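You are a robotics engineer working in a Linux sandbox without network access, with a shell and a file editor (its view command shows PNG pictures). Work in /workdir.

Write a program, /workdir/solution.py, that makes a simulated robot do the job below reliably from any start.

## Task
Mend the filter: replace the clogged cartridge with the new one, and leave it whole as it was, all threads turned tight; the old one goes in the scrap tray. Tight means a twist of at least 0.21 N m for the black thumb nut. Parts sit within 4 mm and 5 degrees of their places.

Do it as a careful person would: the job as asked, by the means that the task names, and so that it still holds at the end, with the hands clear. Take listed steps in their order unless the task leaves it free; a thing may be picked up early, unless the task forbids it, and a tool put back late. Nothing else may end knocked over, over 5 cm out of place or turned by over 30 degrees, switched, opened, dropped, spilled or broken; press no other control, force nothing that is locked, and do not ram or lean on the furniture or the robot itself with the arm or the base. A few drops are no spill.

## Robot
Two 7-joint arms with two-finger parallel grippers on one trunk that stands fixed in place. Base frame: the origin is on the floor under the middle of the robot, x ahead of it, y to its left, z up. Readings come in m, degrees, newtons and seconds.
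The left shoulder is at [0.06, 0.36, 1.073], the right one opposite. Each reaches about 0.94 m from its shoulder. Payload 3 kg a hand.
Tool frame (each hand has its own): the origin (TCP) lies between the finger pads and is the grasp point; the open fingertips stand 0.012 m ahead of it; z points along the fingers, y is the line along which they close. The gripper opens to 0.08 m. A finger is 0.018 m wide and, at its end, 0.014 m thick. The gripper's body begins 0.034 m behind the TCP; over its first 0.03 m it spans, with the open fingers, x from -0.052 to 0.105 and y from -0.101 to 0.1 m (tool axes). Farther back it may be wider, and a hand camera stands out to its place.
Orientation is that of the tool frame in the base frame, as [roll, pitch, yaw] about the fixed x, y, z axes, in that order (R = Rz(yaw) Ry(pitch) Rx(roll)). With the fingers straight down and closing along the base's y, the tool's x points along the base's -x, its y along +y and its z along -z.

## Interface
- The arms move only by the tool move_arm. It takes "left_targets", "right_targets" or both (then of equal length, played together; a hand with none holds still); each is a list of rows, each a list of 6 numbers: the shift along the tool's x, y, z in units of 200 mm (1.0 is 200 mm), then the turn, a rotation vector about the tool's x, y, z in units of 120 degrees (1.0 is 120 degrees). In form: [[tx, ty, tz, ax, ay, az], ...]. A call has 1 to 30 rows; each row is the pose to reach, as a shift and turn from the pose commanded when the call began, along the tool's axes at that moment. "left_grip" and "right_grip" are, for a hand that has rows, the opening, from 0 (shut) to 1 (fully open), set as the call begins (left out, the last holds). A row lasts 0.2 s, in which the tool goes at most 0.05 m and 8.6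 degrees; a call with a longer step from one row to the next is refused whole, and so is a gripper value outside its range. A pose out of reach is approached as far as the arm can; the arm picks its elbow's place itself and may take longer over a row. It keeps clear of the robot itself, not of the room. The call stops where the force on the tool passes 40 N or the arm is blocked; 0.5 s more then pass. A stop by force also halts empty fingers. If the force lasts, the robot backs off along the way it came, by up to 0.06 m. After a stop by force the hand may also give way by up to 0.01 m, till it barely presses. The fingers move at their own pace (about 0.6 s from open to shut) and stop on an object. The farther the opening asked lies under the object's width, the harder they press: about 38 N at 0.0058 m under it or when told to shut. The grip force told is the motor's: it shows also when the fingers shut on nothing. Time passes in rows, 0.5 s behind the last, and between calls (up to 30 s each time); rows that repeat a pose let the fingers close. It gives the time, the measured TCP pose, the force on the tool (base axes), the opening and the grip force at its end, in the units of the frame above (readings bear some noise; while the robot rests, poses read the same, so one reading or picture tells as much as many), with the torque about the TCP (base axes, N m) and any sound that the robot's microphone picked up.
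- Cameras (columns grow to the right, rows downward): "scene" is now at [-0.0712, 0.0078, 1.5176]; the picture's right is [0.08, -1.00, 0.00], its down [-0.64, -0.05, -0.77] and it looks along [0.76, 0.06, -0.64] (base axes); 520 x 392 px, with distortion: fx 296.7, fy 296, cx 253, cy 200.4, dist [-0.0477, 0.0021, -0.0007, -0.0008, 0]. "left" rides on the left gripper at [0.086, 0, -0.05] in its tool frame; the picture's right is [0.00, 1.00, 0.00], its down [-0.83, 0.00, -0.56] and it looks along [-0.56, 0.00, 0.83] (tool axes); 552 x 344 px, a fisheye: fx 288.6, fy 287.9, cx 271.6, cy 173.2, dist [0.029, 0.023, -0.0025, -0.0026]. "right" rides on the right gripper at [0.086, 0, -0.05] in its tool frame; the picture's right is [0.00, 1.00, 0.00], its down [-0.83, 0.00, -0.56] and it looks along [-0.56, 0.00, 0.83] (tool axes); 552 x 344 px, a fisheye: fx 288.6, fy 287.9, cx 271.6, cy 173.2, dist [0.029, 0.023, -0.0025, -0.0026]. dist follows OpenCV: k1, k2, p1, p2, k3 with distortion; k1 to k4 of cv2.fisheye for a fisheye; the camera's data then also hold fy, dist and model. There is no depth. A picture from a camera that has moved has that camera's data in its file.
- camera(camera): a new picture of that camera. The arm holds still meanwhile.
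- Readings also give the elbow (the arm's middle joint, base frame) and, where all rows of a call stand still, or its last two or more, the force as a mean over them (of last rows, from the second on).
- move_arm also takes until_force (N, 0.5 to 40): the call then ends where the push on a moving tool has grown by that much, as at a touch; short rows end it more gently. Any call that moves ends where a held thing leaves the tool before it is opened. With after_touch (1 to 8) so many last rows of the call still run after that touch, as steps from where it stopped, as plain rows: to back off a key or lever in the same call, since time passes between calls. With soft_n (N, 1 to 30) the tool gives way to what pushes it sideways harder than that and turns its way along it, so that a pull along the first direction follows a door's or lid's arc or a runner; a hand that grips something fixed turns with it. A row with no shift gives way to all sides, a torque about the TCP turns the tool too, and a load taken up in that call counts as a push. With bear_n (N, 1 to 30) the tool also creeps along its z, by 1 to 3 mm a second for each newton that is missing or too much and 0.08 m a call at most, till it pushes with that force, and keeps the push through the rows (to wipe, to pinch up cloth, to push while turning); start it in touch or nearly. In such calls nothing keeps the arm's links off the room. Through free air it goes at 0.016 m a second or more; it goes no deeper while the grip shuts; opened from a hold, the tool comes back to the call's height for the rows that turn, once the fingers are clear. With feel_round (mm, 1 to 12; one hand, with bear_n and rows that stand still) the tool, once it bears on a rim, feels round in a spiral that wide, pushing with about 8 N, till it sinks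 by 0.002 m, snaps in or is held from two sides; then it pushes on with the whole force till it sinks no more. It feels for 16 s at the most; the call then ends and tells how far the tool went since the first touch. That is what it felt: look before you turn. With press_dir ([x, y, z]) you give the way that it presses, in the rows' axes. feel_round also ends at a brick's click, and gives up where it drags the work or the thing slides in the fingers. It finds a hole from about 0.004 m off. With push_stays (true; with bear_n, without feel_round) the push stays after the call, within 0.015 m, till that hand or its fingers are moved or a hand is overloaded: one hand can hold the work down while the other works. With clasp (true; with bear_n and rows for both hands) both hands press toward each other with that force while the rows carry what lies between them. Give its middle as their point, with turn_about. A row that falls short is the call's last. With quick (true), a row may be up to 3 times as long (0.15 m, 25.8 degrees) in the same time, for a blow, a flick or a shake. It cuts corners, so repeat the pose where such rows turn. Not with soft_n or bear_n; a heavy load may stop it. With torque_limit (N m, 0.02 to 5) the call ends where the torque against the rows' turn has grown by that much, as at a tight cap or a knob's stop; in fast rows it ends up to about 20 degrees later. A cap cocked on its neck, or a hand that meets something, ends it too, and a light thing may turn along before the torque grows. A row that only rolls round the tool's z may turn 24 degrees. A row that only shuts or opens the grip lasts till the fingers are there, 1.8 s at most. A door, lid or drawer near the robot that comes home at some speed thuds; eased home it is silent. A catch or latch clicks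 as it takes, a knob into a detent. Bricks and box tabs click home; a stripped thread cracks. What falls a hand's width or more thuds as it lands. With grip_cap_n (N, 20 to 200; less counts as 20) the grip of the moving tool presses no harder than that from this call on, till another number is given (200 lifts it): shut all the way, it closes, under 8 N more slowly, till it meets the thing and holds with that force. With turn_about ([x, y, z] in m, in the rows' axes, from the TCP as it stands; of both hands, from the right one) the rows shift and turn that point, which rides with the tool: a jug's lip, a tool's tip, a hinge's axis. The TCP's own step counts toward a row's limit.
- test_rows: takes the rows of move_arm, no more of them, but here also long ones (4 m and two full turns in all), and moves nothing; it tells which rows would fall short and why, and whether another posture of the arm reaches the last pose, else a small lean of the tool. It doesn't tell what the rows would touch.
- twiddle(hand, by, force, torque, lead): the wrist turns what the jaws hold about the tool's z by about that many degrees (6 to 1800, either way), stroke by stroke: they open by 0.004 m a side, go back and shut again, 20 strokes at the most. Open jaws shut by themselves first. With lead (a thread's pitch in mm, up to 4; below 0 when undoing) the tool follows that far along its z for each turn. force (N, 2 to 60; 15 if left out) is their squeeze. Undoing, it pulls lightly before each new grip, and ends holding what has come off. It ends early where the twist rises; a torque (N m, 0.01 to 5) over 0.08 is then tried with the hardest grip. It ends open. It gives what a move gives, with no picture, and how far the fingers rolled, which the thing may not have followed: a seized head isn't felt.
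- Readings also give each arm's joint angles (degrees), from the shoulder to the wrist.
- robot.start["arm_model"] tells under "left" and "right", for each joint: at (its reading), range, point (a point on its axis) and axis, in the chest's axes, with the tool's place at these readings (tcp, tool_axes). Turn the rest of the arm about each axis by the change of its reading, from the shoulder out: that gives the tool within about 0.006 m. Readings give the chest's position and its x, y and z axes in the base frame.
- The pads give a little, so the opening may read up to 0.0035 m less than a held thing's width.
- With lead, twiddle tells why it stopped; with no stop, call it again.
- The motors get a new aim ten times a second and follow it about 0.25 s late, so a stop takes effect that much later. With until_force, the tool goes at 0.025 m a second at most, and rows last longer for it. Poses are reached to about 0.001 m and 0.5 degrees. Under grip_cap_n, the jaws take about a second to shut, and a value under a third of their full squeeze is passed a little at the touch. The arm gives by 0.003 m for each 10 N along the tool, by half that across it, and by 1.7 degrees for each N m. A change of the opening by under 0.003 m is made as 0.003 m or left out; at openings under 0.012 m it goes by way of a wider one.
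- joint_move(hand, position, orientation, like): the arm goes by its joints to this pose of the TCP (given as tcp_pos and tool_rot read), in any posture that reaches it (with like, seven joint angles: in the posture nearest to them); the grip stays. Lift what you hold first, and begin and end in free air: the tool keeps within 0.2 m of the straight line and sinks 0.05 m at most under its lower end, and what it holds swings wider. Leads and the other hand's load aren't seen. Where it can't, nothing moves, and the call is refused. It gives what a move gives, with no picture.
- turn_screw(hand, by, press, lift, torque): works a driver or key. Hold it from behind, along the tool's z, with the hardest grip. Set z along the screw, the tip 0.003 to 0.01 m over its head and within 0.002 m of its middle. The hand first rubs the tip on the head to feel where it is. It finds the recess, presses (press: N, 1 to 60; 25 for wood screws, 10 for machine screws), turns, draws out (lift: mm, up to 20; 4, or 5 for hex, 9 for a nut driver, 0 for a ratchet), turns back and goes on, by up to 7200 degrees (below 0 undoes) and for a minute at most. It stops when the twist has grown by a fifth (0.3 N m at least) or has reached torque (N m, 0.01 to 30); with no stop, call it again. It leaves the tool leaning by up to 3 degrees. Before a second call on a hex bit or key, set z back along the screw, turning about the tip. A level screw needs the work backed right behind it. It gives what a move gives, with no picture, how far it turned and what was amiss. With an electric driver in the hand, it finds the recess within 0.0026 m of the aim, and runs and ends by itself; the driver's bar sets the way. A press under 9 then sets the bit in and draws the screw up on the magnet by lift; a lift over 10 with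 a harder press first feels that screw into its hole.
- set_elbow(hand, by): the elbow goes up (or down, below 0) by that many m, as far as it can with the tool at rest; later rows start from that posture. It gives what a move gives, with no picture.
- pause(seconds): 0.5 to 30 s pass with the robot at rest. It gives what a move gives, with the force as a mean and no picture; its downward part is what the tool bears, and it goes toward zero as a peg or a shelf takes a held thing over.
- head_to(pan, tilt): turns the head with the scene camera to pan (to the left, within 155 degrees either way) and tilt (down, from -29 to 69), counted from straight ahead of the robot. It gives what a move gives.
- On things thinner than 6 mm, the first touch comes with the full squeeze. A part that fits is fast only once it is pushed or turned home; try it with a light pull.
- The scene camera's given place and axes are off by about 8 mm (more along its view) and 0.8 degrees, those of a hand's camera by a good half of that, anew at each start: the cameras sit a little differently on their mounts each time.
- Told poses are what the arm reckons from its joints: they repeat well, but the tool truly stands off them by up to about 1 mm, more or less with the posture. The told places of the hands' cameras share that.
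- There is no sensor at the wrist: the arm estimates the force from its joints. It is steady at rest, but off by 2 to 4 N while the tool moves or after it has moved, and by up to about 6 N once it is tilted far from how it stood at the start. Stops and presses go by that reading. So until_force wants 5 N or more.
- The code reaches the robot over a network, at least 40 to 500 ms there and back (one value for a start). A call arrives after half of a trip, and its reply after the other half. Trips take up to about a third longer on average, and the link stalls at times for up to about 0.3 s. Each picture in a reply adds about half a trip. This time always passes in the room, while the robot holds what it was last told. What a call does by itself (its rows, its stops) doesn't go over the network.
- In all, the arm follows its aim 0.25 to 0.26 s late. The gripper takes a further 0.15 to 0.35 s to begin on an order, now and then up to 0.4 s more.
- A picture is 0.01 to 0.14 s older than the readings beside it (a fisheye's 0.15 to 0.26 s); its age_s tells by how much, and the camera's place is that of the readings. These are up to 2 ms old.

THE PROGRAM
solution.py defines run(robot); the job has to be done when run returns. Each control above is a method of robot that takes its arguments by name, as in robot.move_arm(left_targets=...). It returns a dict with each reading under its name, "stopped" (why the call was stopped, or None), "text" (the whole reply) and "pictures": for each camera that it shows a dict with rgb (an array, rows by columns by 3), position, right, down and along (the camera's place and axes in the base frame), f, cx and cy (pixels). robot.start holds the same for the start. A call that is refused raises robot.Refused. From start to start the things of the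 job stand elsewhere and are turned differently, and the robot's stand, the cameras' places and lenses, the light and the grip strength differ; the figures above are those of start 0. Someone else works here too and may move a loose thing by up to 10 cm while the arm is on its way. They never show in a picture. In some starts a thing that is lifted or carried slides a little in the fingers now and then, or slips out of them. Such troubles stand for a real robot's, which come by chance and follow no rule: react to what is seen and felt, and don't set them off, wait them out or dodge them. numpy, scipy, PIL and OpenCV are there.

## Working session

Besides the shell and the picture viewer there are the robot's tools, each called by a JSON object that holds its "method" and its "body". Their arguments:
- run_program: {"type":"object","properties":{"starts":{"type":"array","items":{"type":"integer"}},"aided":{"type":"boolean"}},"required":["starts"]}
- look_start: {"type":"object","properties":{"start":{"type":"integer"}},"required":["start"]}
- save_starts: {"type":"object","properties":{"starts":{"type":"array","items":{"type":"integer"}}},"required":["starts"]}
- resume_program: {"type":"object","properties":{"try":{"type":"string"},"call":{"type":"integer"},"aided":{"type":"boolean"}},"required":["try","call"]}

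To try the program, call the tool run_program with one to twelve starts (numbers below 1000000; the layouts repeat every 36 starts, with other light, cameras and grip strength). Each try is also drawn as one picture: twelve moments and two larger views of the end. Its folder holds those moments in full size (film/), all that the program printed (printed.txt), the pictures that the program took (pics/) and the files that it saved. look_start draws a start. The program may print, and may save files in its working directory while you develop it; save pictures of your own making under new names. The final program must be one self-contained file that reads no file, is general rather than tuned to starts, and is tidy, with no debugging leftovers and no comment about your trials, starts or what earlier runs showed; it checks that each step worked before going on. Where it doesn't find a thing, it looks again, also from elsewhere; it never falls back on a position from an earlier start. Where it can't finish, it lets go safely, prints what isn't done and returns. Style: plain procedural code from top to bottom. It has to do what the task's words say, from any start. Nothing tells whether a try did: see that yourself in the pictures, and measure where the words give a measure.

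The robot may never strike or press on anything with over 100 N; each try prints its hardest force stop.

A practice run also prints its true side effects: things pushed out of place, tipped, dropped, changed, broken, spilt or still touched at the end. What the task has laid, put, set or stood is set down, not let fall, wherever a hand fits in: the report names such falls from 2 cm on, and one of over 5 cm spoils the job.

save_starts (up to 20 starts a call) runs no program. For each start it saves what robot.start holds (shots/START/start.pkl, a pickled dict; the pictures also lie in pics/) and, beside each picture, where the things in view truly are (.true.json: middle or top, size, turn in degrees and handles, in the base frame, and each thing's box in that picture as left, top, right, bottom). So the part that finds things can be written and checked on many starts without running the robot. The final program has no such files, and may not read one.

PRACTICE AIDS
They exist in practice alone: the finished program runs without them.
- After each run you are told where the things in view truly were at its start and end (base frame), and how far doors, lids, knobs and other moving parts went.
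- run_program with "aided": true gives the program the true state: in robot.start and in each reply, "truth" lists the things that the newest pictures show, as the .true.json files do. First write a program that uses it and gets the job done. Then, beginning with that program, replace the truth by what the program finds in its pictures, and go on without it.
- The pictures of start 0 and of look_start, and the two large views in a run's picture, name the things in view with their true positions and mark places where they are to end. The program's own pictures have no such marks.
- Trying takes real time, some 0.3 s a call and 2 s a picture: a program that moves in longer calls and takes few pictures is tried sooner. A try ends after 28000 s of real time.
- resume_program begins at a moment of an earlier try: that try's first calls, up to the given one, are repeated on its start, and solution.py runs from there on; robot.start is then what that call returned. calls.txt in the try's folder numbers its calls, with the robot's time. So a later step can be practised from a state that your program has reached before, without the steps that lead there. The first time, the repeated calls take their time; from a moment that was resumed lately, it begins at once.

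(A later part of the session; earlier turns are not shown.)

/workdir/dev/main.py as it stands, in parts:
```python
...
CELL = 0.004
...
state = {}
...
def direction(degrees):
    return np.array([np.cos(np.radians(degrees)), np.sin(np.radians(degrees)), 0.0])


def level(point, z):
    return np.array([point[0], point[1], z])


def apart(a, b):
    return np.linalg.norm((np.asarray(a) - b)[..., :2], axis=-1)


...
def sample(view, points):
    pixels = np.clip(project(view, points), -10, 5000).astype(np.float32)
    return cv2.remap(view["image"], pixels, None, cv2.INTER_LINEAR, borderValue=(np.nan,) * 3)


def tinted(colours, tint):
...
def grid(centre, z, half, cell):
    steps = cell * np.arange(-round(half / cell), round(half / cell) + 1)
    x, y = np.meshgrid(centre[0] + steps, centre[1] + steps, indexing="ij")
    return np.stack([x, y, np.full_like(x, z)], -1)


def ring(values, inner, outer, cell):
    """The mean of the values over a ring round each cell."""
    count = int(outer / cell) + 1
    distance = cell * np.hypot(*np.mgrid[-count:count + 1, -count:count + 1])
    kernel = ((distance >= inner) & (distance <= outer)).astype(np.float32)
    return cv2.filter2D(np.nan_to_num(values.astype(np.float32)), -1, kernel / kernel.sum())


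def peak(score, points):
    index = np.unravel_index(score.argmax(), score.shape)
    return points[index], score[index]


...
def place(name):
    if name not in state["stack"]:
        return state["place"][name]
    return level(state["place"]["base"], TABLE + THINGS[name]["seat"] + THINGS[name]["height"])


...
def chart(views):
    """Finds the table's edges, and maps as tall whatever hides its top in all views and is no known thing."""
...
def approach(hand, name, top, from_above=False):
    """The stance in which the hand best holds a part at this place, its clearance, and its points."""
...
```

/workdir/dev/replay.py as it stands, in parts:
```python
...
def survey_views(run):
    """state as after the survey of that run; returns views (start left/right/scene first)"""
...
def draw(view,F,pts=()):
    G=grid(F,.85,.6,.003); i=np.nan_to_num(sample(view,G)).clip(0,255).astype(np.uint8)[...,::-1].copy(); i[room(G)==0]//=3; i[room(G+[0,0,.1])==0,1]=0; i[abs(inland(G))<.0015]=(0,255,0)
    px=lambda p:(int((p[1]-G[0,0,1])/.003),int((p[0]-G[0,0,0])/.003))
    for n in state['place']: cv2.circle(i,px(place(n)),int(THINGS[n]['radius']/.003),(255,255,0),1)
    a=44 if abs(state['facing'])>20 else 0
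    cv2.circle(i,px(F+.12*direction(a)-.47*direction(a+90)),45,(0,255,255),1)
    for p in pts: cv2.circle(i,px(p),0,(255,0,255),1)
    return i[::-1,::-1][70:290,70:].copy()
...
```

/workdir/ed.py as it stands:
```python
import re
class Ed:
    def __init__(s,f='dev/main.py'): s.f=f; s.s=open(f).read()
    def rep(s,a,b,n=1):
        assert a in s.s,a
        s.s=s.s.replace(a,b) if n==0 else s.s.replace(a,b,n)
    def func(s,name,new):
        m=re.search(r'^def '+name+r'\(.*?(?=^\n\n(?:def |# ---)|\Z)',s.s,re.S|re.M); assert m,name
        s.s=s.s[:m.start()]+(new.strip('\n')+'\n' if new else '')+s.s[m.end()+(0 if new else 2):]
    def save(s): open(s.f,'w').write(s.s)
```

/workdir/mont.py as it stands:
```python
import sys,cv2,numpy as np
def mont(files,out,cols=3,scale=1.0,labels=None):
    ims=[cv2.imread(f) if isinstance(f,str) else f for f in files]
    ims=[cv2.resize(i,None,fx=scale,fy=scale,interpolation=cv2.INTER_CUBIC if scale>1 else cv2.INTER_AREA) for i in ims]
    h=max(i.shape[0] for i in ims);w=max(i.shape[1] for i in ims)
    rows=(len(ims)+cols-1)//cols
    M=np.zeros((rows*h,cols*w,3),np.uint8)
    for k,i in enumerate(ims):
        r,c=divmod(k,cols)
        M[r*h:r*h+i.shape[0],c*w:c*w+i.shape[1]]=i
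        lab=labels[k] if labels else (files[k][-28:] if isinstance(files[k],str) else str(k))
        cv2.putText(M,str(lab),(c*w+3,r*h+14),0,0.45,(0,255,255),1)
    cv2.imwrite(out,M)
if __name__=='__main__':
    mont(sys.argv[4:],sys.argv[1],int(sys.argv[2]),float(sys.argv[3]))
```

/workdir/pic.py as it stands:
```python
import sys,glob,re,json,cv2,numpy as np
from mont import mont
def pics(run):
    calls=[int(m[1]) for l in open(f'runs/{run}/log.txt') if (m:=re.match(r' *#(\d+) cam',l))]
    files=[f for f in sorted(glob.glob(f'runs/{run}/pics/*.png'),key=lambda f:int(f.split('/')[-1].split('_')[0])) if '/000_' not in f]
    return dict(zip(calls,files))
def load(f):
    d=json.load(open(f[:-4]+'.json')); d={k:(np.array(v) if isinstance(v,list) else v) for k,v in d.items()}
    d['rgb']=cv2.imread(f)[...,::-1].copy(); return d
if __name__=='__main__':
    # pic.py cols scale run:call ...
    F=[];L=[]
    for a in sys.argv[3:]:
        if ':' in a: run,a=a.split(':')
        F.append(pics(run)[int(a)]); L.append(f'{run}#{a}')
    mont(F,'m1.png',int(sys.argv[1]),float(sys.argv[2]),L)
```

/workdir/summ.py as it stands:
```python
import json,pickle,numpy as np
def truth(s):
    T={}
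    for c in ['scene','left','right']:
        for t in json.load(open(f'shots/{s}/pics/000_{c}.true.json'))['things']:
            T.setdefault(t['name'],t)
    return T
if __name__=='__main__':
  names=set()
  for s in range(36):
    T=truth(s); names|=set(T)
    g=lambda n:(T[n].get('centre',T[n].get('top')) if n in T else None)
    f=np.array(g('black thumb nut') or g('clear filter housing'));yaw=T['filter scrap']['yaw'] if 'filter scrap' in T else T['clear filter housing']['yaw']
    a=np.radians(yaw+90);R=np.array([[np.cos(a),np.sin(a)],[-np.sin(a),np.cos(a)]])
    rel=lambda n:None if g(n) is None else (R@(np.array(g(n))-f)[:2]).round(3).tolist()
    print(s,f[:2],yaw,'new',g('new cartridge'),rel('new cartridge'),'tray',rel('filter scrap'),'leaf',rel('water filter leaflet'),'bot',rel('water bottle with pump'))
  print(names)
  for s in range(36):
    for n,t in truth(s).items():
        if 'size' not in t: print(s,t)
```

```bash
cd /workdir; cat /tmp/fake1.txt | sed -E 's/The [a-z ]+ slipped out of the fingers\.//g; s/slipped [a-z ]+ fell [0-9]+ #[0-9]+; //g' | cut -c1-260 | grep -E "BAD|=-?[0-9]+#"; grep -c ok /tmp/fake1.txt
```

```text
 0 ok  t=980 n=319 base=6#171 | takes 13 searches 5; moved sealing disc to [-0.114  0.136] #111; slip new cartridge #145; moved thumb nut to [-0.112  0.074] #148; slip housing #237   (42s)
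 1 BAD t=576 n=192  | takes 9 searches 8; slip sealing disc #89  The filter is not mended: the sealing disc could not be brought to its place. On the rod: clogged cartridge, carbon block. (37s)
 3 ok  t=963 n=316 part=6#156 | takes 13 searches 4; moved thumb nut to [-0.095 -0.131] #86; moved housing to [-0.01 -0.28] #142; slip new cartridge #148; slip carbon block #188   (36s)
 4 ok  t=977 n=332 rod=2#106 | takes 14 searches 3; slip carbon block #106; moved thumb nut to [-0.106 -0.134] #107; moved thumb nut to [-0.094 -0.085] #151; slip new cartridge #160     (38s)
 5 ok  t=940 n=294 rod=-1#91 | takes 12 searches 2; slip sealing disc #91; moved sealing disc to [-0.115  0.088] #169; moved housing to [ 0.045 -0.201] #173  (34s)
 6 ok  t=1289 n=378 part=-8#227 | takes 14 searches 4; slip thumb nut #56; twiddle off the nut #93; twiddle off the nut #94; moved thumb nut to [-0.058  0.091] #127; moved housing to [ 0.028 -0.246] #235   (50s)
 7 BAD t=513 n=158 part=7#62 | takes 5 searches 1; moved new cartridge to [-0.087 -0.067] #40; moved thumb nut to [-0.084 -0.155] #69 The filter is not mended: the new cartridge is not to be seen standing on the table. On the rod: nothing. (30s)
 8 BAD t=603 n=222 rod=2#123 | takes 15 searches 1; moved sealing disc to [0.012 0.116] #96; slip clogged cartridge #123; moved housing to [ 0.052 -0.191] #155  The filter is not mended: the sealing disc could not be brought to its place. On the rod: new cartr
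 9 ok  t=1062 n=379 rod=2#124 base=7#252 | takes 17 searches 6; moved new cartridge to [-0.121 -0.181] #66; slip clogged cartridge #124; moved sealing disc to [0.    0.119] #133; slip new cartridge #169      (56s)
10 ok  t=967 n=312 rod=2#106 | takes 13 searches 3; moved new cartridge to [ 0.006 -0.217] #102; slip carbon block #106; moved sealing disc to [-0.083  0.155] #108; slip carbon block #191   (43s)
11 ok  t=997 n=337 rod=-1#74 | takes 14 searches 3; moved new cartridge to [-0.071 -0.141] #63; slip housing #74; moved new cartridge to [-0.095 -0.177] #77; slip carbon block #121     (39s)
12 ok  t=998 n=338 rod=-1#73 | takes 14 searches 5; moved new cartridge to [ 0.    -0.176] #40; moved thumb nut to [-0.092 -0.13 ] #62; slip housing #73; slip new cartridge #171    (39s)
14 ok  t=962 n=299 rod=-1#74 part=4#124 | takes 12 searches 2; slip housing #74; moved thumb nut to [-0.128 -0.068] #79; moved sealing disc to [-0.087  0.152] #111  (42s)
16 BAD t=520 n=159  | takes 7 searches 6; slip sealing disc #90; moved new cartridge to [-0.083 -0.191] #133  The filter is not mended: the sealing disc is not to be seen standing on the table. On the rod: clogged cartridge, carbon block. (88s)
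17 ok  t=950 n=296 rod=2#123 | takes 12 searches 0; moved thumb nut to [-0.124 -0.135] #78; moved thumb nut to [-0.101 -0.057] #112; slip clogged cartridge #123; slip clogged cartridge #136   (36s)
18 ok  t=1125 n=437 part=-17#181 rod=-1#89 bottleA=14#162 | takes 20 searches 9; slip sealing disc #89; moved housing to [-0.032 -0.221] #171; moved thumb nut to [-0.092 -0.052] #201; slip carbon block #206         (47s)
22 ok  t=928 n=283 part=7#112 | takes 11 searches 2; moved new cartridge to [-0.032 -0.135] #62; moved thumb nut to [-0.128 -0.024] #80  (33s)
23 BAD t=533 n=178 rod=2#106 part=5#75 | takes 13 searches 1; moved new cartridge to [ 0.02  -0.232] #40; moved thumb nut to [-0.085 -0.171] #62; slip carbon block #106  The filter is not mended: the new cartridge could not be brought to its place. On the rod:
25 ok  t=1046 n=366 rod=2#123 part=3#170 | takes 16 searches 5; moved sealing disc to [-0.12   0.193] #99; slip clogged cartridge #123; moved new cartridge to [ 0.057 -0.234] #132; slip new cartridge #190     (47s)
26 ok  t=922 n=284 part=4#150 | takes 11 searches 3; moved new cartridge to [-0.028 -0.181] #61; moved thumb nut to [-0.09  -0.161] #62  (36s)
27 ok  t=950 n=300 part=-6#216 | takes 12 searches 2; moved new cartridge to [-0.055 -0.163] #68; moved thumb nut to [-0.081  0.109] #69  (33s)
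29 ok  t=985 n=328 part=-5#154 | takes 13 searches 5; moved new cartridge to [ 0.037 -0.111] #28; moved new cartridge to [ 0.008 -0.177] #44; slip new cartridge #156; slip new cartridge #173    (37s)
30 ok  t=998 n=325 rod=2#122 | takes 14 searches 3; moved new cartridge to [ 0.022 -0.207] #44; slip clogged cartridge #122; moved carbon block to [-0.114 -0.03 ] #127; slip clogged cartridge #135    (35s)
31 ok  t=991 n=317 table=-2#263 rod=2#107 | takes 13 searches 2; moved thumb nut to [-0.019 -0.103] #83; slip carbon block #107; moved sealing disc to [-0.095  0.17 ] #126  (33s)
32 ok  t=961 n=309 rod=-1#105 lim7=4#60 | takes 13 searches 2; slip sealing disc #92; slip sealing disc #105; moved sealing disc to [-0.106  0.043] #127; moved carbon block to [-0.063  0.171] #143   (30s)
33 ok  t=926 n=284 rod=2#109 | takes 11 searches 0; moved sealing disc to [-0.052  0.158] #105; slip carbon block #109; moved sealing disc to [-0.086  0.115] #147  (28s)
35 ok  t=1331 n=420 rod=-1#143 | takes 17 searches 8; slip thumb nut #56; twiddle off the nut #93; twiddle off the nut #94; slip sealing disc #130        (42s)
31
```

```bash
cd /workdir; grep -il -E "crack|thud" runs/012_*/log.txt; grep -h -i -o -E ".{30}(crack|thud).{30}" runs/012_*/log.txt | head; ls runs/012_start55/pics | head -4; python3 lg.py 012_start57 n 62 82 | cut -c1-150; python3 lg.py 012_start54 f 140 162 | cut -c1-210 | grep -v "^ *[<>]"
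```

```text
000_left.json
000_left.png
000_right.json
000_right.png
   #62 mv R rows=3 t=317 [0.6104 -0.0955 0.9084] h-185.0 l-0.2 gap54.2 F [1,0,-2]
  < set_down True
 < park True
> carry housing park
 > take housing right 0.015
  #63 mv R rows=14 t=321 [0.4809 -0.4412 1.1090] h-180.1 l0.0 gap54.2 F [2,1,-2]
  #64 joint_move R position=(0.520,-0.440,1.110) orientation=(180.000,-57.000,-36.000) like=(-9,-29,-1,154) t=324 [0.5199 -0.4397 1.1102] h-36.1 l57.1
  #65 mv R rows=1 grip=0.988 t=325 [0.5196 -0.4402 1.1101] h-35.8 l57.2 gap79.2 F [0,-2,-1]
  #66 mv R rows=15 t=329 [0.7135 -0.0496 1.0344] h-1.7 l57.0 gap79.2 F [-1,-2,-2]
  #68 cam right   = spot base None
  > search base
   #69 mv R rows=6 t=332 [0.5621 -0.0506 1.0704] h4.7 l57.0 gap79.2 F [1,0,-1]
   #71 cam right    = spot base [0.7156 -0.0501 0.8675]  err(-0.4 -0.1)
  < search True
 < take False
 > take housing right 0.015
  #72 mv R rows=14 t=338 [0.5210 -0.4404 1.1084] h-36.2 l56.9 gap79.2 F [0,0,-2]
  #73 mv R rows=1 grip=0.988 t=339 [0.5211 -0.4399 1.1083] h-36.2 l56.9 gap79.2 F [0,0,-2]
  #74 mv R rows=15 t=343 [0.7130 -0.0495 1.0328] h-1.4 l56.7 gap79.2 F [0,-3,-1]
  #76 cam right   = spot base None
  > search base
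   #77 mv R rows=6 t=346 [0.5608 -0.0506 1.0696] h5.2 l57.3 gap79.2 F [0,0,-1]
   #79 cam right    = spot base [0.7159 -0.0503 0.8675]  err(-0.1 -0.3)
  < search True
 < take False
 > take housing right 0.015
  #80 mv R rows=14 t=352 [0.5201 -0.4401 1.1102] h-36.2 l57.0 gap79.2 F [1,-1,-2]
  #81 mv R rows=1 grip=0.988 t=352 [0.5201 -0.4397 1.1102] h-36.2 l57.0 gap79.2 F [2,-1,-2]
  #82 mv R rows=15 t=356 [0.7135 -0.0500 1.0326] h-1.6 l56.8 gap79.2 F [1,-1,-1]
  #140 cam left   = fit old [0.7155 -0.0493 0.9260] r20.87 err(-0.5 0.7)
  = fit base [0.7157 -0.0495 0.8675] r65.45 err(-0.3 0.5)
  #141 mv L rows=1 grip=0.000 t=476 [0.7153 -0.0494 0.9154] h-10.8 l56.9 gap40.8 F [0,-2,0] J [19,41,15,92,-115,24,-61]
  #142 mv L rows=18 t=480 [0.7151 -0.0503 1.0552] h-10.7 l56.9 gap40.8 F [0,-2,0] J [16,28,17,96,-91,22,-84]
  #143 mv L rows=7 t=483 [0.6663 0.1536 1.0561] h4.7 l57.1 gap40.8 F [2,-3,-2] J [8,7,9,123,-102,20,-65]
  #144 mv L rows=3 t=484 [0.6655 0.1520 0.9902] h4.6 l57.2 gap40.8 F [0,-2,0] J [9,13,10,122,-116,23,-51]
  #146 cam left   = spot tray [0.7486 0.1659 0.8760]  err(-2.4 0.9)
   #147 mv L rows=4 t=488 [0.7472 0.1664 0.9257] h11.0 l57.0 gap40.8 F [-1,-3,-1] J [7,30,11,106,-113,29,-53]
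   #148 mv L rows=2 uf=9 t=490 [0.7490 0.1658 0.8955] h11.2 l56.9 gap40.8 F [0,-2,4] J [7,34,11,105,-117,30,-49]
   #149 mv L rows=1 grip=0.787 t=491 [0.7487 0.1658 0.8933] h11.2 l56.9 gap62.9 F [0,-3,0] J [7,34,11,105,-118,30,-49]
   #150 mv L rows=3 t=493 [0.7487 0.1666 0.9381] h11.2 l56.9 gap62.9 F [0,-3,0] J [7,29,11,107,-112,28,-54]
   #151 mv L rows=4 t=494 [0.6903 0.1539 1.0305] h11.2 l56.9 gap62.9 F [1,-3,0] J [8,12,12,119,-99,27,-64]
   #153 cam left    = spot tray [0.7506 0.1649 0.8760]  err(-0.4 -0.1)
   #155 cam left    = spot old [0.7502 0.1664 0.9020]  err(0.2 0.4)
  #156 joint_move R position=(0.480,-0.440,1.110) orientation=(180.000,0.000,180.000) like=(-8,-23,-2,136) t=501 [0.4796 -0.4393 1.1101] h-180.1 l-0.2 gap78.7 F [-1,0,0] J [-9,-23,-2,137,-1,66,-10]
  #157 mv R rows=1 grip=0.787 t=502 [0.4794 -0.4399 1.1098] h-180.0 l-0.2 gap62.6 F [-2,0,0] J [-9,-23,-2,137,-1,66,-10]
  #158 mv L rows=12 t=506 [0.5200 0.4401 1.1100] h36.2 l56.6 gap62.9 F [0,-3,0] J [-6,-29,-4,154,-88,23,-79]
  #159 mv R rows=4 t=508 [0.3697 -0.4421 1.1100] h-180.0 l-0.1 gap62.6 F [0,0,0] J [-11,-44,-4,152,-2,72,-12]
  #160 mv R rows=14 t=511 [0.7599 -0.3189 1.1086] h-113.1 l-5.1 gap62.6 F [0,0,0] J [2,19,2,90,-1,59,-62]
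  #161 mv R rows=4 t=513 [0.8095 -0.3179 1.1110] h-113.6 l-4.9 gap62.6 F [0,-1,1] J [2,30,2,73,-2,65,-62] STOP:r4 the force on the tool passed its limit at 40 N (the readings are from after the
  #162 mv R rows=2 uf=12 t=514 [0.8186 -0.3167 1.1125] h-114.1 l-4.7 gap62.6 F [-3,3,3] J [2,32,2,70,-2,66,-61] STOP:r1 force
```

```bash
cd /workdir; python3 lg.py 012_start54 n 162 170 | cut -c1-150; python3 pic.py 2 1.2 012_start57:68 71 012_start54:164 012_start62:68; cat > t.py <<'EOF'
import sys; sys.path.insert(0,'dev')
from replay import *
V,F,T=survey_views('012_start54'); chart(V[1:]); print(state['facing'],state['front'],state['end'])
top=place('new cartridge'); state['stack']=[]; state['place']={k:state['place'][k] for k in ('base','tray','new cartridge')}
ims=[]
for m in (False,True):
    a,g,p=approach('right','new cartridge',top,m); print(a,g); ims.append(draw(V[2+2*m],F,p))
mont(ims,'m2.png',2,2)
EOF
python3 t.py
```

```text
  #162 mv R rows=2 uf=12 t=514 [0.8186 -0.3167 1.1125] h-114.1 l-4.7 gap62.6 F [-3,3,3] STOP:r1 force
  #164 cam right   = spot new [0.8686 -0.3165 0.9020]  err(-1.4 -0.5)
 < take False
 > take new right 0.015
  #165 mv R rows=2 t=518 [0.7703 -0.3186 1.1108] h-113.4 l-5.1 gap62.6 F [0,0,0]
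  #166 mv R rows=13 t=522 [0.4298 -0.4420 1.1134] h-179.8 l0.0 gap62.6 F [0,-1,0]
  #167 mv R rows=2 t=524 [0.4792 -0.4410 1.1120] h-180.2 l0.1 gap62.6 F [0,0,-1]
  #168 mv R rows=1 t=525 [0.4800 -0.4401 1.1101] h-180.2 l0.1 gap62.6 F [-1,-1,0]
  #169 mv R rows=1 grip=0.787 t=526 [0.4804 -0.4389 1.1103] h-180.2 l0.1 gap62.6 F [0,0,0]
  #170 mv R rows=4 t=528 [0.3703 -0.4418 1.1094] h-180.2 l0.0 gap62.6 F [0,0,-1]
1 0.5668314416497185 0.25437108903724387
[-11.897  57.      0.   ] -0.004
[-113.      -5.28   -10.776] 0.012Traceback (most recent call last):
  File "/workdir/pic.py", line 15, in <module>
    F.append(pics(run)[int(a)]); L.append(f'{run}#{a}')
             ~~~~~~~~~^^^^^^^^
KeyError: 68
```

View /workdir/m1.png

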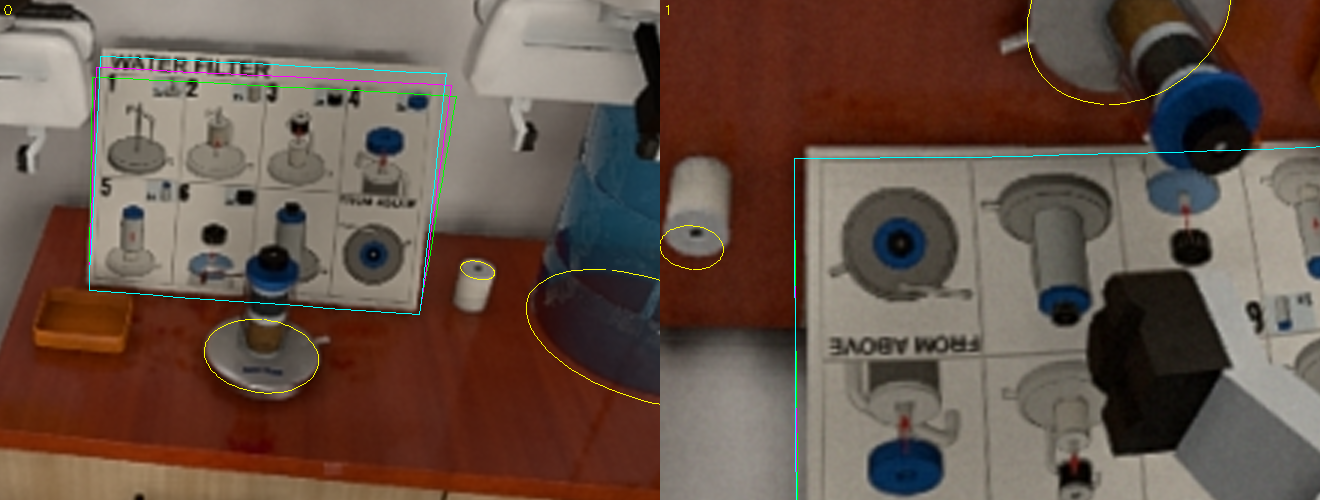

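View /workdir/m2.png

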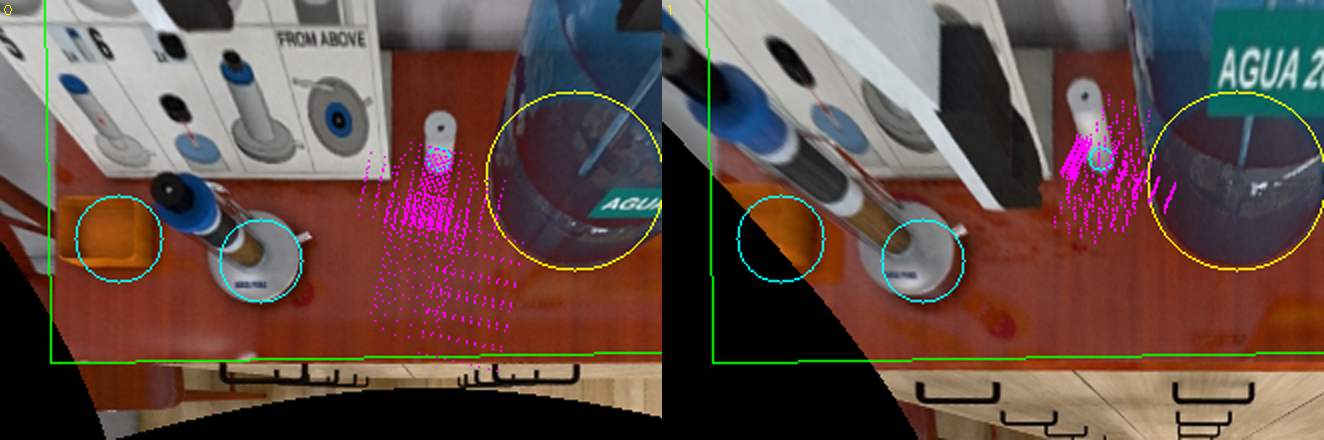

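```bash
cd /workdir; ls runs/012_start57/pics | wc -l; ls runs/012_start57/pics | tail -5; grep -c " cam " runs/012_start57/log.txt; ls runs/012_start54/pics | wc -l; df -h . | tail -1; sed -i 's/room(G)==0/room(G)<=0/; s/room(G+\[0,0,.1\])==0/room(G+[0,0,.1])<=0/' dev/replay.py; cat > t.py <<'EOF'
import sys; sys.path.insert(0,'dev')
from replay import *
ims=[]
for run in sorted(glob.glob('runs/012*'))+sorted(glob.glob('runs/010*'))[1:5]:
    run=run[5:]
    try: V,F,T=survey_views(run)
    except KeyError: print(run); continue
    chart(V[1:]); ims.append(draw(V[2],F)[:,40:])
mont(ims,'m2.png',4,1.15)
EOF
python3 t.py
```

```text
64
140_right.png
145_right.json
145_right.png
148_right.json
148_right.png
29
78
/dev/vda        252G  2.2G   80G   3% /
```

View /workdir/m2.png

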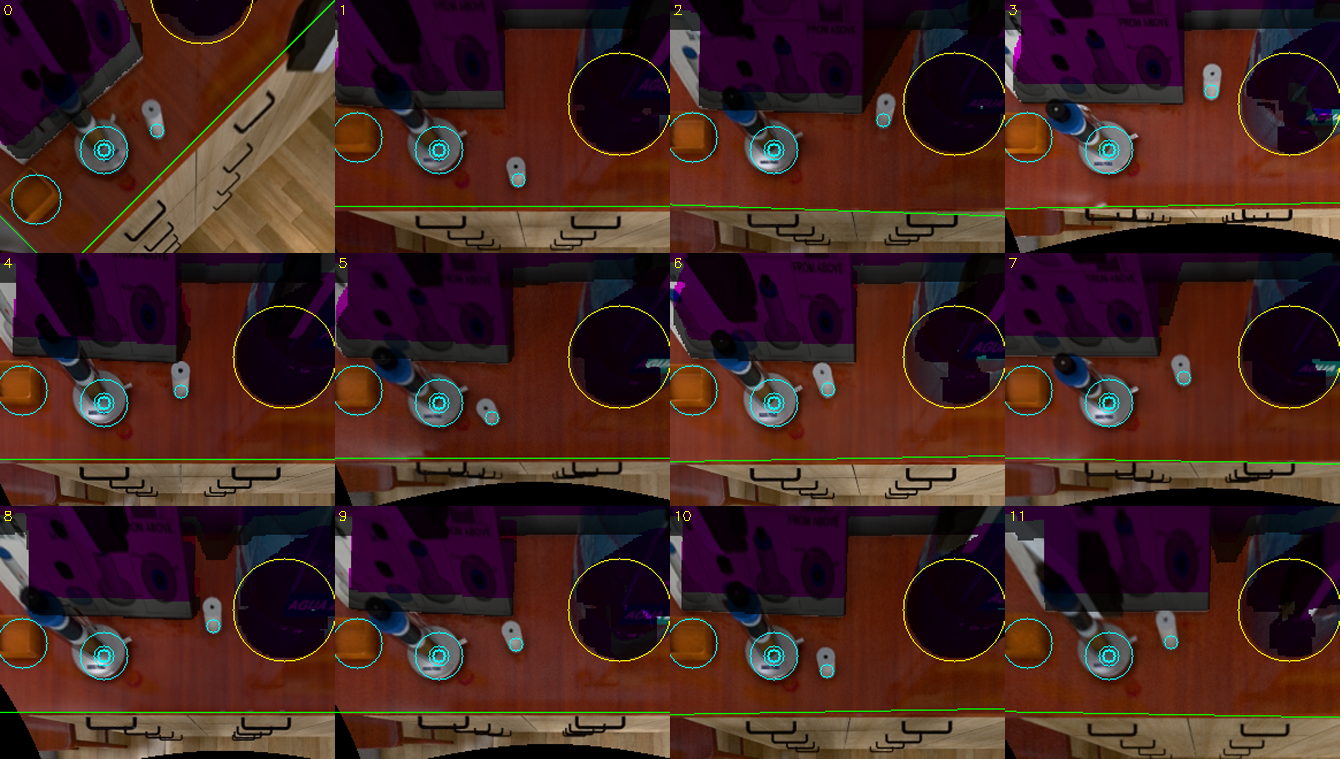

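```bash
cd /workdir; cat > t.py <<'EOF'
import sys; sys.path.insert(0,'dev')
from replay import *
np.set_printoptions(precision=2)
for run in sorted(glob.glob('runs/012*'))+sorted(glob.glob('runs/010*'))+sorted(glob.glob('runs/009*'))[1:]:
    run=run[5:]
    try: V,F,T=survey_views(run)
    except Exception: continue
    a=45 if int(run.split('start')[1])%36==0 else 0
    g=grid((0,0),0,.6,CELL); P=level(F,.85)+g[...,:1]*direction(a)+g[...,1:2]*direction(a+90)
    C=np.array([sample(v,P) for v in V[1:]]); ratio=np.array([cv2.blur(c[...,2],(3,3))/cv2.blur(c[...,0]+1,(3,3)) for c in C]); ratio[~np.array([tinted(c,'wood') for c in C])]=np.nan
    seen=np.isfinite(C[...,0]).sum(0); r=np.sort(np.nan_to_num(ratio,nan=2),0); k=np.take_along_axis(r,np.clip(np.ceil(.15*seen).astype(int)-1,0,None)[None],0)[0]
    inb=np.hypot(g[...,0]-.12,g[...,1]+.47)<.128; tab=(g[...,0]>-.14)&(g[...,0]<.085)&(g[...,1]>-.32)&(g[...,1]<.13)&(np.hypot(g[...,0],g[...,1])>.09)&(apart(P,place('new cartridge'))>.04)
    print(run,'bottle',np.percentile(k[inb],[1,5,20]),'table',np.percentile(k[tab],[50,95,99]))
EOF
python3 t.py; python3 pic.py 2 1.1 012_start57:68 71
```

```text
012_start36 bottle [2. 2. 2.] table [2. 2. 2.]
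012_start40 bottle [2. 2. 2.] table [2. 2. 2.]
012_start49 bottle [2. 2. 2.] table [2. 2. 2.]
012_start54 bottle [2. 2. 2.] table [2. 2. 2.]
012_start55 bottle [2. 2. 2.] table [2. 2. 2.]
012_start57 bottle [2. 2. 2.] table [2. 2. 2.]
012_start62 bottle [2. 2. 2.] table [2. 2. 2.]
012_start64 bottle [2. 2. 2.] table [2. 2. 2.]
010_start0 bottle [0.32 2.   2.  ] table [0.24 2.   2.  ]
010_start13 bottle [2. 2. 2.] table [2. 2. 2.]
010_start19 bottle [2. 2. 2.] table [2. 2. 2.]
010_start21 bottle [2. 2. 2.] table [2. 2. 2.]
010_start24 bottle [2. 2. 2.] table [2. 2. 2.]
010_start26 bottle [2. 2. 2.] table [2. 2. 2.]
010_start28 bottle [2. 2. 2.] table [2. 2. 2.]
010_start35 bottle [2. 2. 2.] table [2. 2. 2.]
009_start1 bottle [2. 2. 2.] table [2. 2. 2.]
009_start13 bottle [2. 2. 2.] table [2. 2. 2.]
009_start5 bottle [2. 2. 2.] table [2. 2. 2.]
```

View /workdir/m1.png

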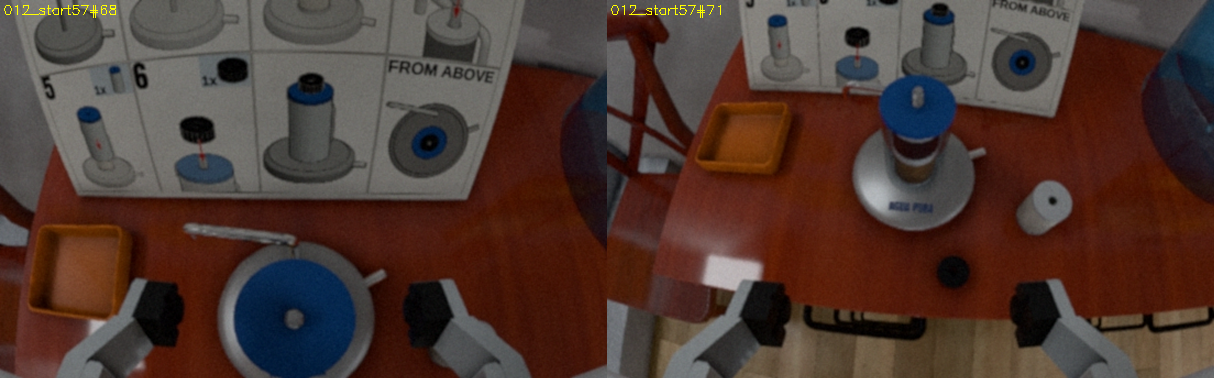

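```bash
cd /workdir; sed -i 's/ratio=np.array(\[cv2.blur(c\[...,2\],(3,3))\/cv2.blur(c\[...,0\]+1,(3,3)) for c in C\])/ratio=np.array([cv2.blur(c[...,2],(3,3))\/cv2.blur(c[...,0]+1,(3,3)) for c in np.nan_to_num(C)])/' t.py; python3 t.py
```

```text
012_start36 bottle [0.13 0.33 2.  ] table [0.06 0.15 0.21]
012_start40 bottle [0.14 0.39 2.  ] table [0.12 0.22 0.3 ]
012_start49 bottle [0.13 2.   2.  ] table [0.09 0.17 0.25]
012_start54 bottle [0.17 0.4  2.  ] table [0.19 0.29 0.36]
012_start55 bottle [0.1 2.  2. ] table [0.12 0.22 0.26]
012_start57 bottle [0.1  0.36 2.  ] table [0.11 0.21 0.26]
012_start62 bottle [0.14 0.32 0.58] table [0.15 0.24 0.32]
012_start64 bottle [0.08 0.28 2.  ] table [0.11 0.19 0.26]
010_start0 bottle [0.09 2.   2.  ] table [0.09 0.14 0.19]
010_start13 bottle [0.23 0.64 2.  ] table [0.16 0.24 0.29]
010_start19 bottle [0.21 0.45 2.  ] table [0.21 0.33 0.38]
010_start21 bottle [0.11 0.38 2.  ] table [0.09 0.15 0.23]
010_start24 bottle [0.1  0.24 0.46] table [0.1  0.16 0.2 ]
010_start26 bottle [0.16 0.37 2.  ] table [0.15 0.21 0.33]
010_start28 bottle [0.15 0.43 2.  ] table [0.16 0.27 0.33]
010_start35 bottle [0.12 2.   2.  ] table [0.13 0.21 0.24]
009_start1 bottle [0.13 0.34 2.  ] table [0.14 0.21 0.27]
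009_start13 bottle [0.31 2.   2.  ] table [0.16 0.31 0.33]
009_start5 bottle [0.19 0.46 2.  ] table [0.18 0.27 0.32]
```

```bash
cd /workdir; python3 - <<'EOF'
from ed import Ed
e=Ed()
e.rep('LEAFLET_SLOPE = 0.5\n','LEAFLET_SLOPE = 0.5\nBOTTLE_RADIUS = 0.135\n')
e.rep('''    state["corner"] = points[0, 0]
''','''    outside, inside = (ring(share, BOTTLE_RADIUS + low, BOTTLE_RADIUS + low + 0.012, CELL) for low in (0, -0.012))
    bottle, contrast = peak((outside - inside) * (ring(tall & ~white, 0, BOTTLE_RADIUS, CELL) > 0.4), points)
    if contrast > 0.2:
        outline = apart(points, bottle) < BOTTLE_RADIUS
        tall, white = tall | outline, white & ~outline
    state["corner"] = points[0, 0]
    state["dbg"] = bottle, contrast
''')
e.rep('''    """Finds the table's edges, and maps as tall whatever hides its top in all views and is no known thing."""''',
'''    """Finds the table's edges, and maps as tall whatever hides its top in all views and is no known thing.

    The table shows through the water bottle, so its round foot is filled in.
    """''')
e.rep('''        return ring(own, 0.04, 0.06, cell) * ring(wood, 0.072, 0.09, cell)''','''        return ring(own | tinted(colours, "blue"), 0.04, 0.06, cell) * ring(wood, 0.072, 0.09, cell)''')
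e.save()
EOF
cat > t.py <<'EOF'
import sys; sys.path.insert(0,'dev')
from replay import *
o=[]
for run in sorted(glob.glob('runs/012*'))+sorted(glob.glob('runs/010*'))+sorted(glob.glob('runs/009*'))[1:]:
    run=run[5:]
    V,F,T=survey_views(run); a=45 if int(run.split('start')[1])%36==0 else 0
    B=F+.12*direction(a)-.47*direction(a+90); r=[]
    for W in (V[1:5],V[1:]):
        chart(W); b,c=state['dbg']; r+=[((b-B)[:2]*1000).round().astype(int).tolist(),round(float(c),2)]
    print(run,*r,state['facing'],int(1000*(state['end']-F@direction(state['facing']+90))))
EOF
python3 t.py
```

```text
012_start36 [7, -1] 0.22 [7, -5] 0.29 45 313
012_start40 [8, -6] 0.41 [8, -6] 0.38 0 312
012_start49 [4, -2] 0.38 [4, -10] 0.34 -2 313
012_start54 [4, -6] 0.34 [4, -10] 0.35 1 316
012_start55 [8, -2] 0.41 [8, -6] 0.39 0 308
012_start57 [4, -2] 0.39 [4, -10] 0.37 0 312
012_start62 [8, -2] 0.3 [8, -14] 0.29 1 308
012_start64 [8, -6] 0.36 [8, -10] 0.39 -1 309
010_start0 [7, -5] 0.26 [11, -5] 0.35 45 308
010_start13 [4, -2] 0.39 [4, -10] 0.33 0 380
010_start19 [4, -2] 0.42 [4, -10] 0.36 0 312
010_start21 [4, -6] 0.4 [4, -10] 0.39 1 308
010_start24 [8, -6] 0.38 [8, -10] 0.32 -1 312
010_start26 [4, -6] 0.4 [4, -10] 0.38 1 308
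010_start28 [4, -2] 0.4 [4, -10] 0.38 0 308
010_start35 [4, -6] 0.39 [4, -10] 0.39 -1 308
009_start1 [4, -6] 0.36 [4, -10] 0.36 1 308
009_start13 [4, -6] 0.33 [4, -6] 0.33 0 308
009_start5 [4, -6] 0.4 [4, -10] 0.39 0 304
```

```bash
cd /workdir; python3 - <<'EOF'
from ed import Ed
e=Ed()
e.rep('BOTTLE_RADIUS = 0.135\n','BOTTLE_FOOT = 0.129\n')
e.rep('''    outside, inside = (ring(share, BOTTLE_RADIUS + low, BOTTLE_RADIUS + low + 0.012, CELL) for low in (0, -0.012))
    bottle, contrast = peak((outside - inside) * (ring(tall & ~white, 0, BOTTLE_RADIUS, CELL) > 0.4), points)
    if contrast > 0.2:
        outline = apart(points, bottle) < BOTTLE_RADIUS
''','''    outside, inside = (ring(share, low, low + 0.012, CELL) for low in (BOTTLE_FOOT, BOTTLE_FOOT - 0.012))
    bottle, contrast = peak((outside - inside) * (ring(tall & ~white, 0, BOTTLE_FOOT, CELL) > 0.4), points)
    if contrast > 0.15:
        outline = apart(points, bottle) < BOTTLE_FOOT + 0.007
''')
e.save()
EOF
python3 t.py | cut -c1-50 | awk '{printf "%s | ", $0} END {print ""}'; python3 lg.py f1_start1 v 86 112 | cut -c1-110 | head -24; echo; python3 lg.py f1_start7 v 125 160 | cut -c1-110 | head; python3 lg.py f1_start23 v 130 150 | cut -c1-110 | head -12; grep parking_place runs/f1_start23/log.txt runs/f1_start7/log.txt
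```

```text
012_start36 [-1, -1] 0.22 [3, -1] 0.27 45 313 | 012_start40 [0, -2] 0.39 [0, -2] 0.37 0 312 | 012_start49 [0, 2] 0.37 [0, -2] 0.33 -2 313 | 012_start54 [0, -6] 0.33 [0, -6] 0.32 1 316 | 012_start55 [0, 2] 0.35 [0, -2] 0.38 0 308 | 012_start57 [0, -2] 0.38 [0, -2] 0.34 0 312 | 012_start62 [0, -6] 0.3 [4, -10] 0.28 1 308 | 012_start64 [0, -2] 0.37 [4, -6] 0.36 -1 309 | 010_start0 [-1, -5] 0.24 [3, -5] 0.33 45 308 | 010_start13 [-4, -2] 0.35 [0, -2] 0.31 0 380 | 010_start19 [0, 2] 0.37 [0, -6] 0.32 0 312 | 010_start21 [0, -2] 0.35 [0, -6] 0.35 1 308 | 010_start24 [4, -2] 0.38 [4, -6] 0.32 -1 312 | 010_start26 [0, -2] 0.38 [0, -2] 0.34 1 308 | 010_start28 [0, 2] 0.36 [0, -2] 0.33 0 308 | 010_start35 [-4, -2] 0.36 [0, -2] 0.35 -1 308 | 009_start1 [0, -2] 0.33 [0, -6] 0.31 1 308 | 009_start13 [0, -6] 0.33 [0, -2] 0.3 0 308 | 009_start5 [0, -2] 0.36 [0, -2] 0.34 0 304 | 
  = fit disc [0.7160 -0.0500 0.9780] r20.48
  = fit base [0.7160 -0.0500 0.8675] r65.38
 < take True
  #89 mv L rows=6 t=413 [0.7141 -0.0498 1.0186] h-5.0 l50.0 gap0.0 F [0,0,0] STOP:the held thing left the tool
 ! lift Slipped() #89 t413
 > recover #89 t413
  > search disc #91 t415
   = spot disc [0.8042 -0.0353 0.8620]
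  < search True
 > take disc left 0.015 #95 t423
  = spot disc None
  > search disc #99 t428
   = spot disc [0.8028 -0.0713 0.8620]
  < search True
 < take False
 > take disc left 0.015 #102 t430
  = spot disc None
  > search disc #105 t431
   = spot disc None

  = spot tray [0.7490 0.1769 0.8760]
  > set_down [0.7490 0.1769 0.9060] #126 t474
   #128 mv L rows=2 uf=9 t=479 [0.7490 0.1770 0.8945] h12.1 l57.0 gap40.0 F [0,0,0] STOP:force
  < set_down True
  > in_tray old left #130 t481
   = spot tray [0.7500 0.1789 0.8760]
   = spot old [0.7500 0.1772 0.9020]
  < in_tray True
 < discard True
> carry new thread_on #135 t482
  = fit old [0.7160 -0.0499 0.9260] r20.55
  = fit base [0.7159 -0.0499 0.8675] r65.50
 < take True
 > discard #135 t493
  = spot tray [0.7490 0.1650 0.8760]
  > set_down [0.7490 0.1650 0.9060] #139 t496
   #141 mv L rows=2 uf=9 t=501 [0.7490 0.1650 0.8945] h11.2 l57.0 gap40.0 F [0,0,0] STOP:force
  < set_down True
  > in_tray old left #143 t503
   = spot tray [0.7500 0.1650 0.8760]
   = spot old [0.7500 0.1653 0.9020]
  < in_tray True
runs/f1_start23/log.txt:  = parking_place thumb nut [0.6410 -0.1550 0.8680]  
runs/f1_start23/log.txt:  = parking_place housing [0.7760 -0.2450 0.9600]  
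runs/f1_start23/log.txt:  = parking_place sealing disc [0.6410 0.0550 0.8620]  
runs/f1_start23/log.txt:  = parking_place carbon block [0.6109 -0.0200 0.8900]  
runs/f1_start7/log.txt:  = parking_place thumb nut [0.6260 -0.1100 0.8680]  
runs/f1_start7/log.txt:  = parking_place housing [0.7459 -0.2000 0.9600]  
runs/f1_start7/log.txt:  = parking_place sealing disc [0.6560 0.0700 0.8620]  
runs/f1_start7/log.txt:  = parking_place carbon block [0.6111 0.0100 0.8900]  
```

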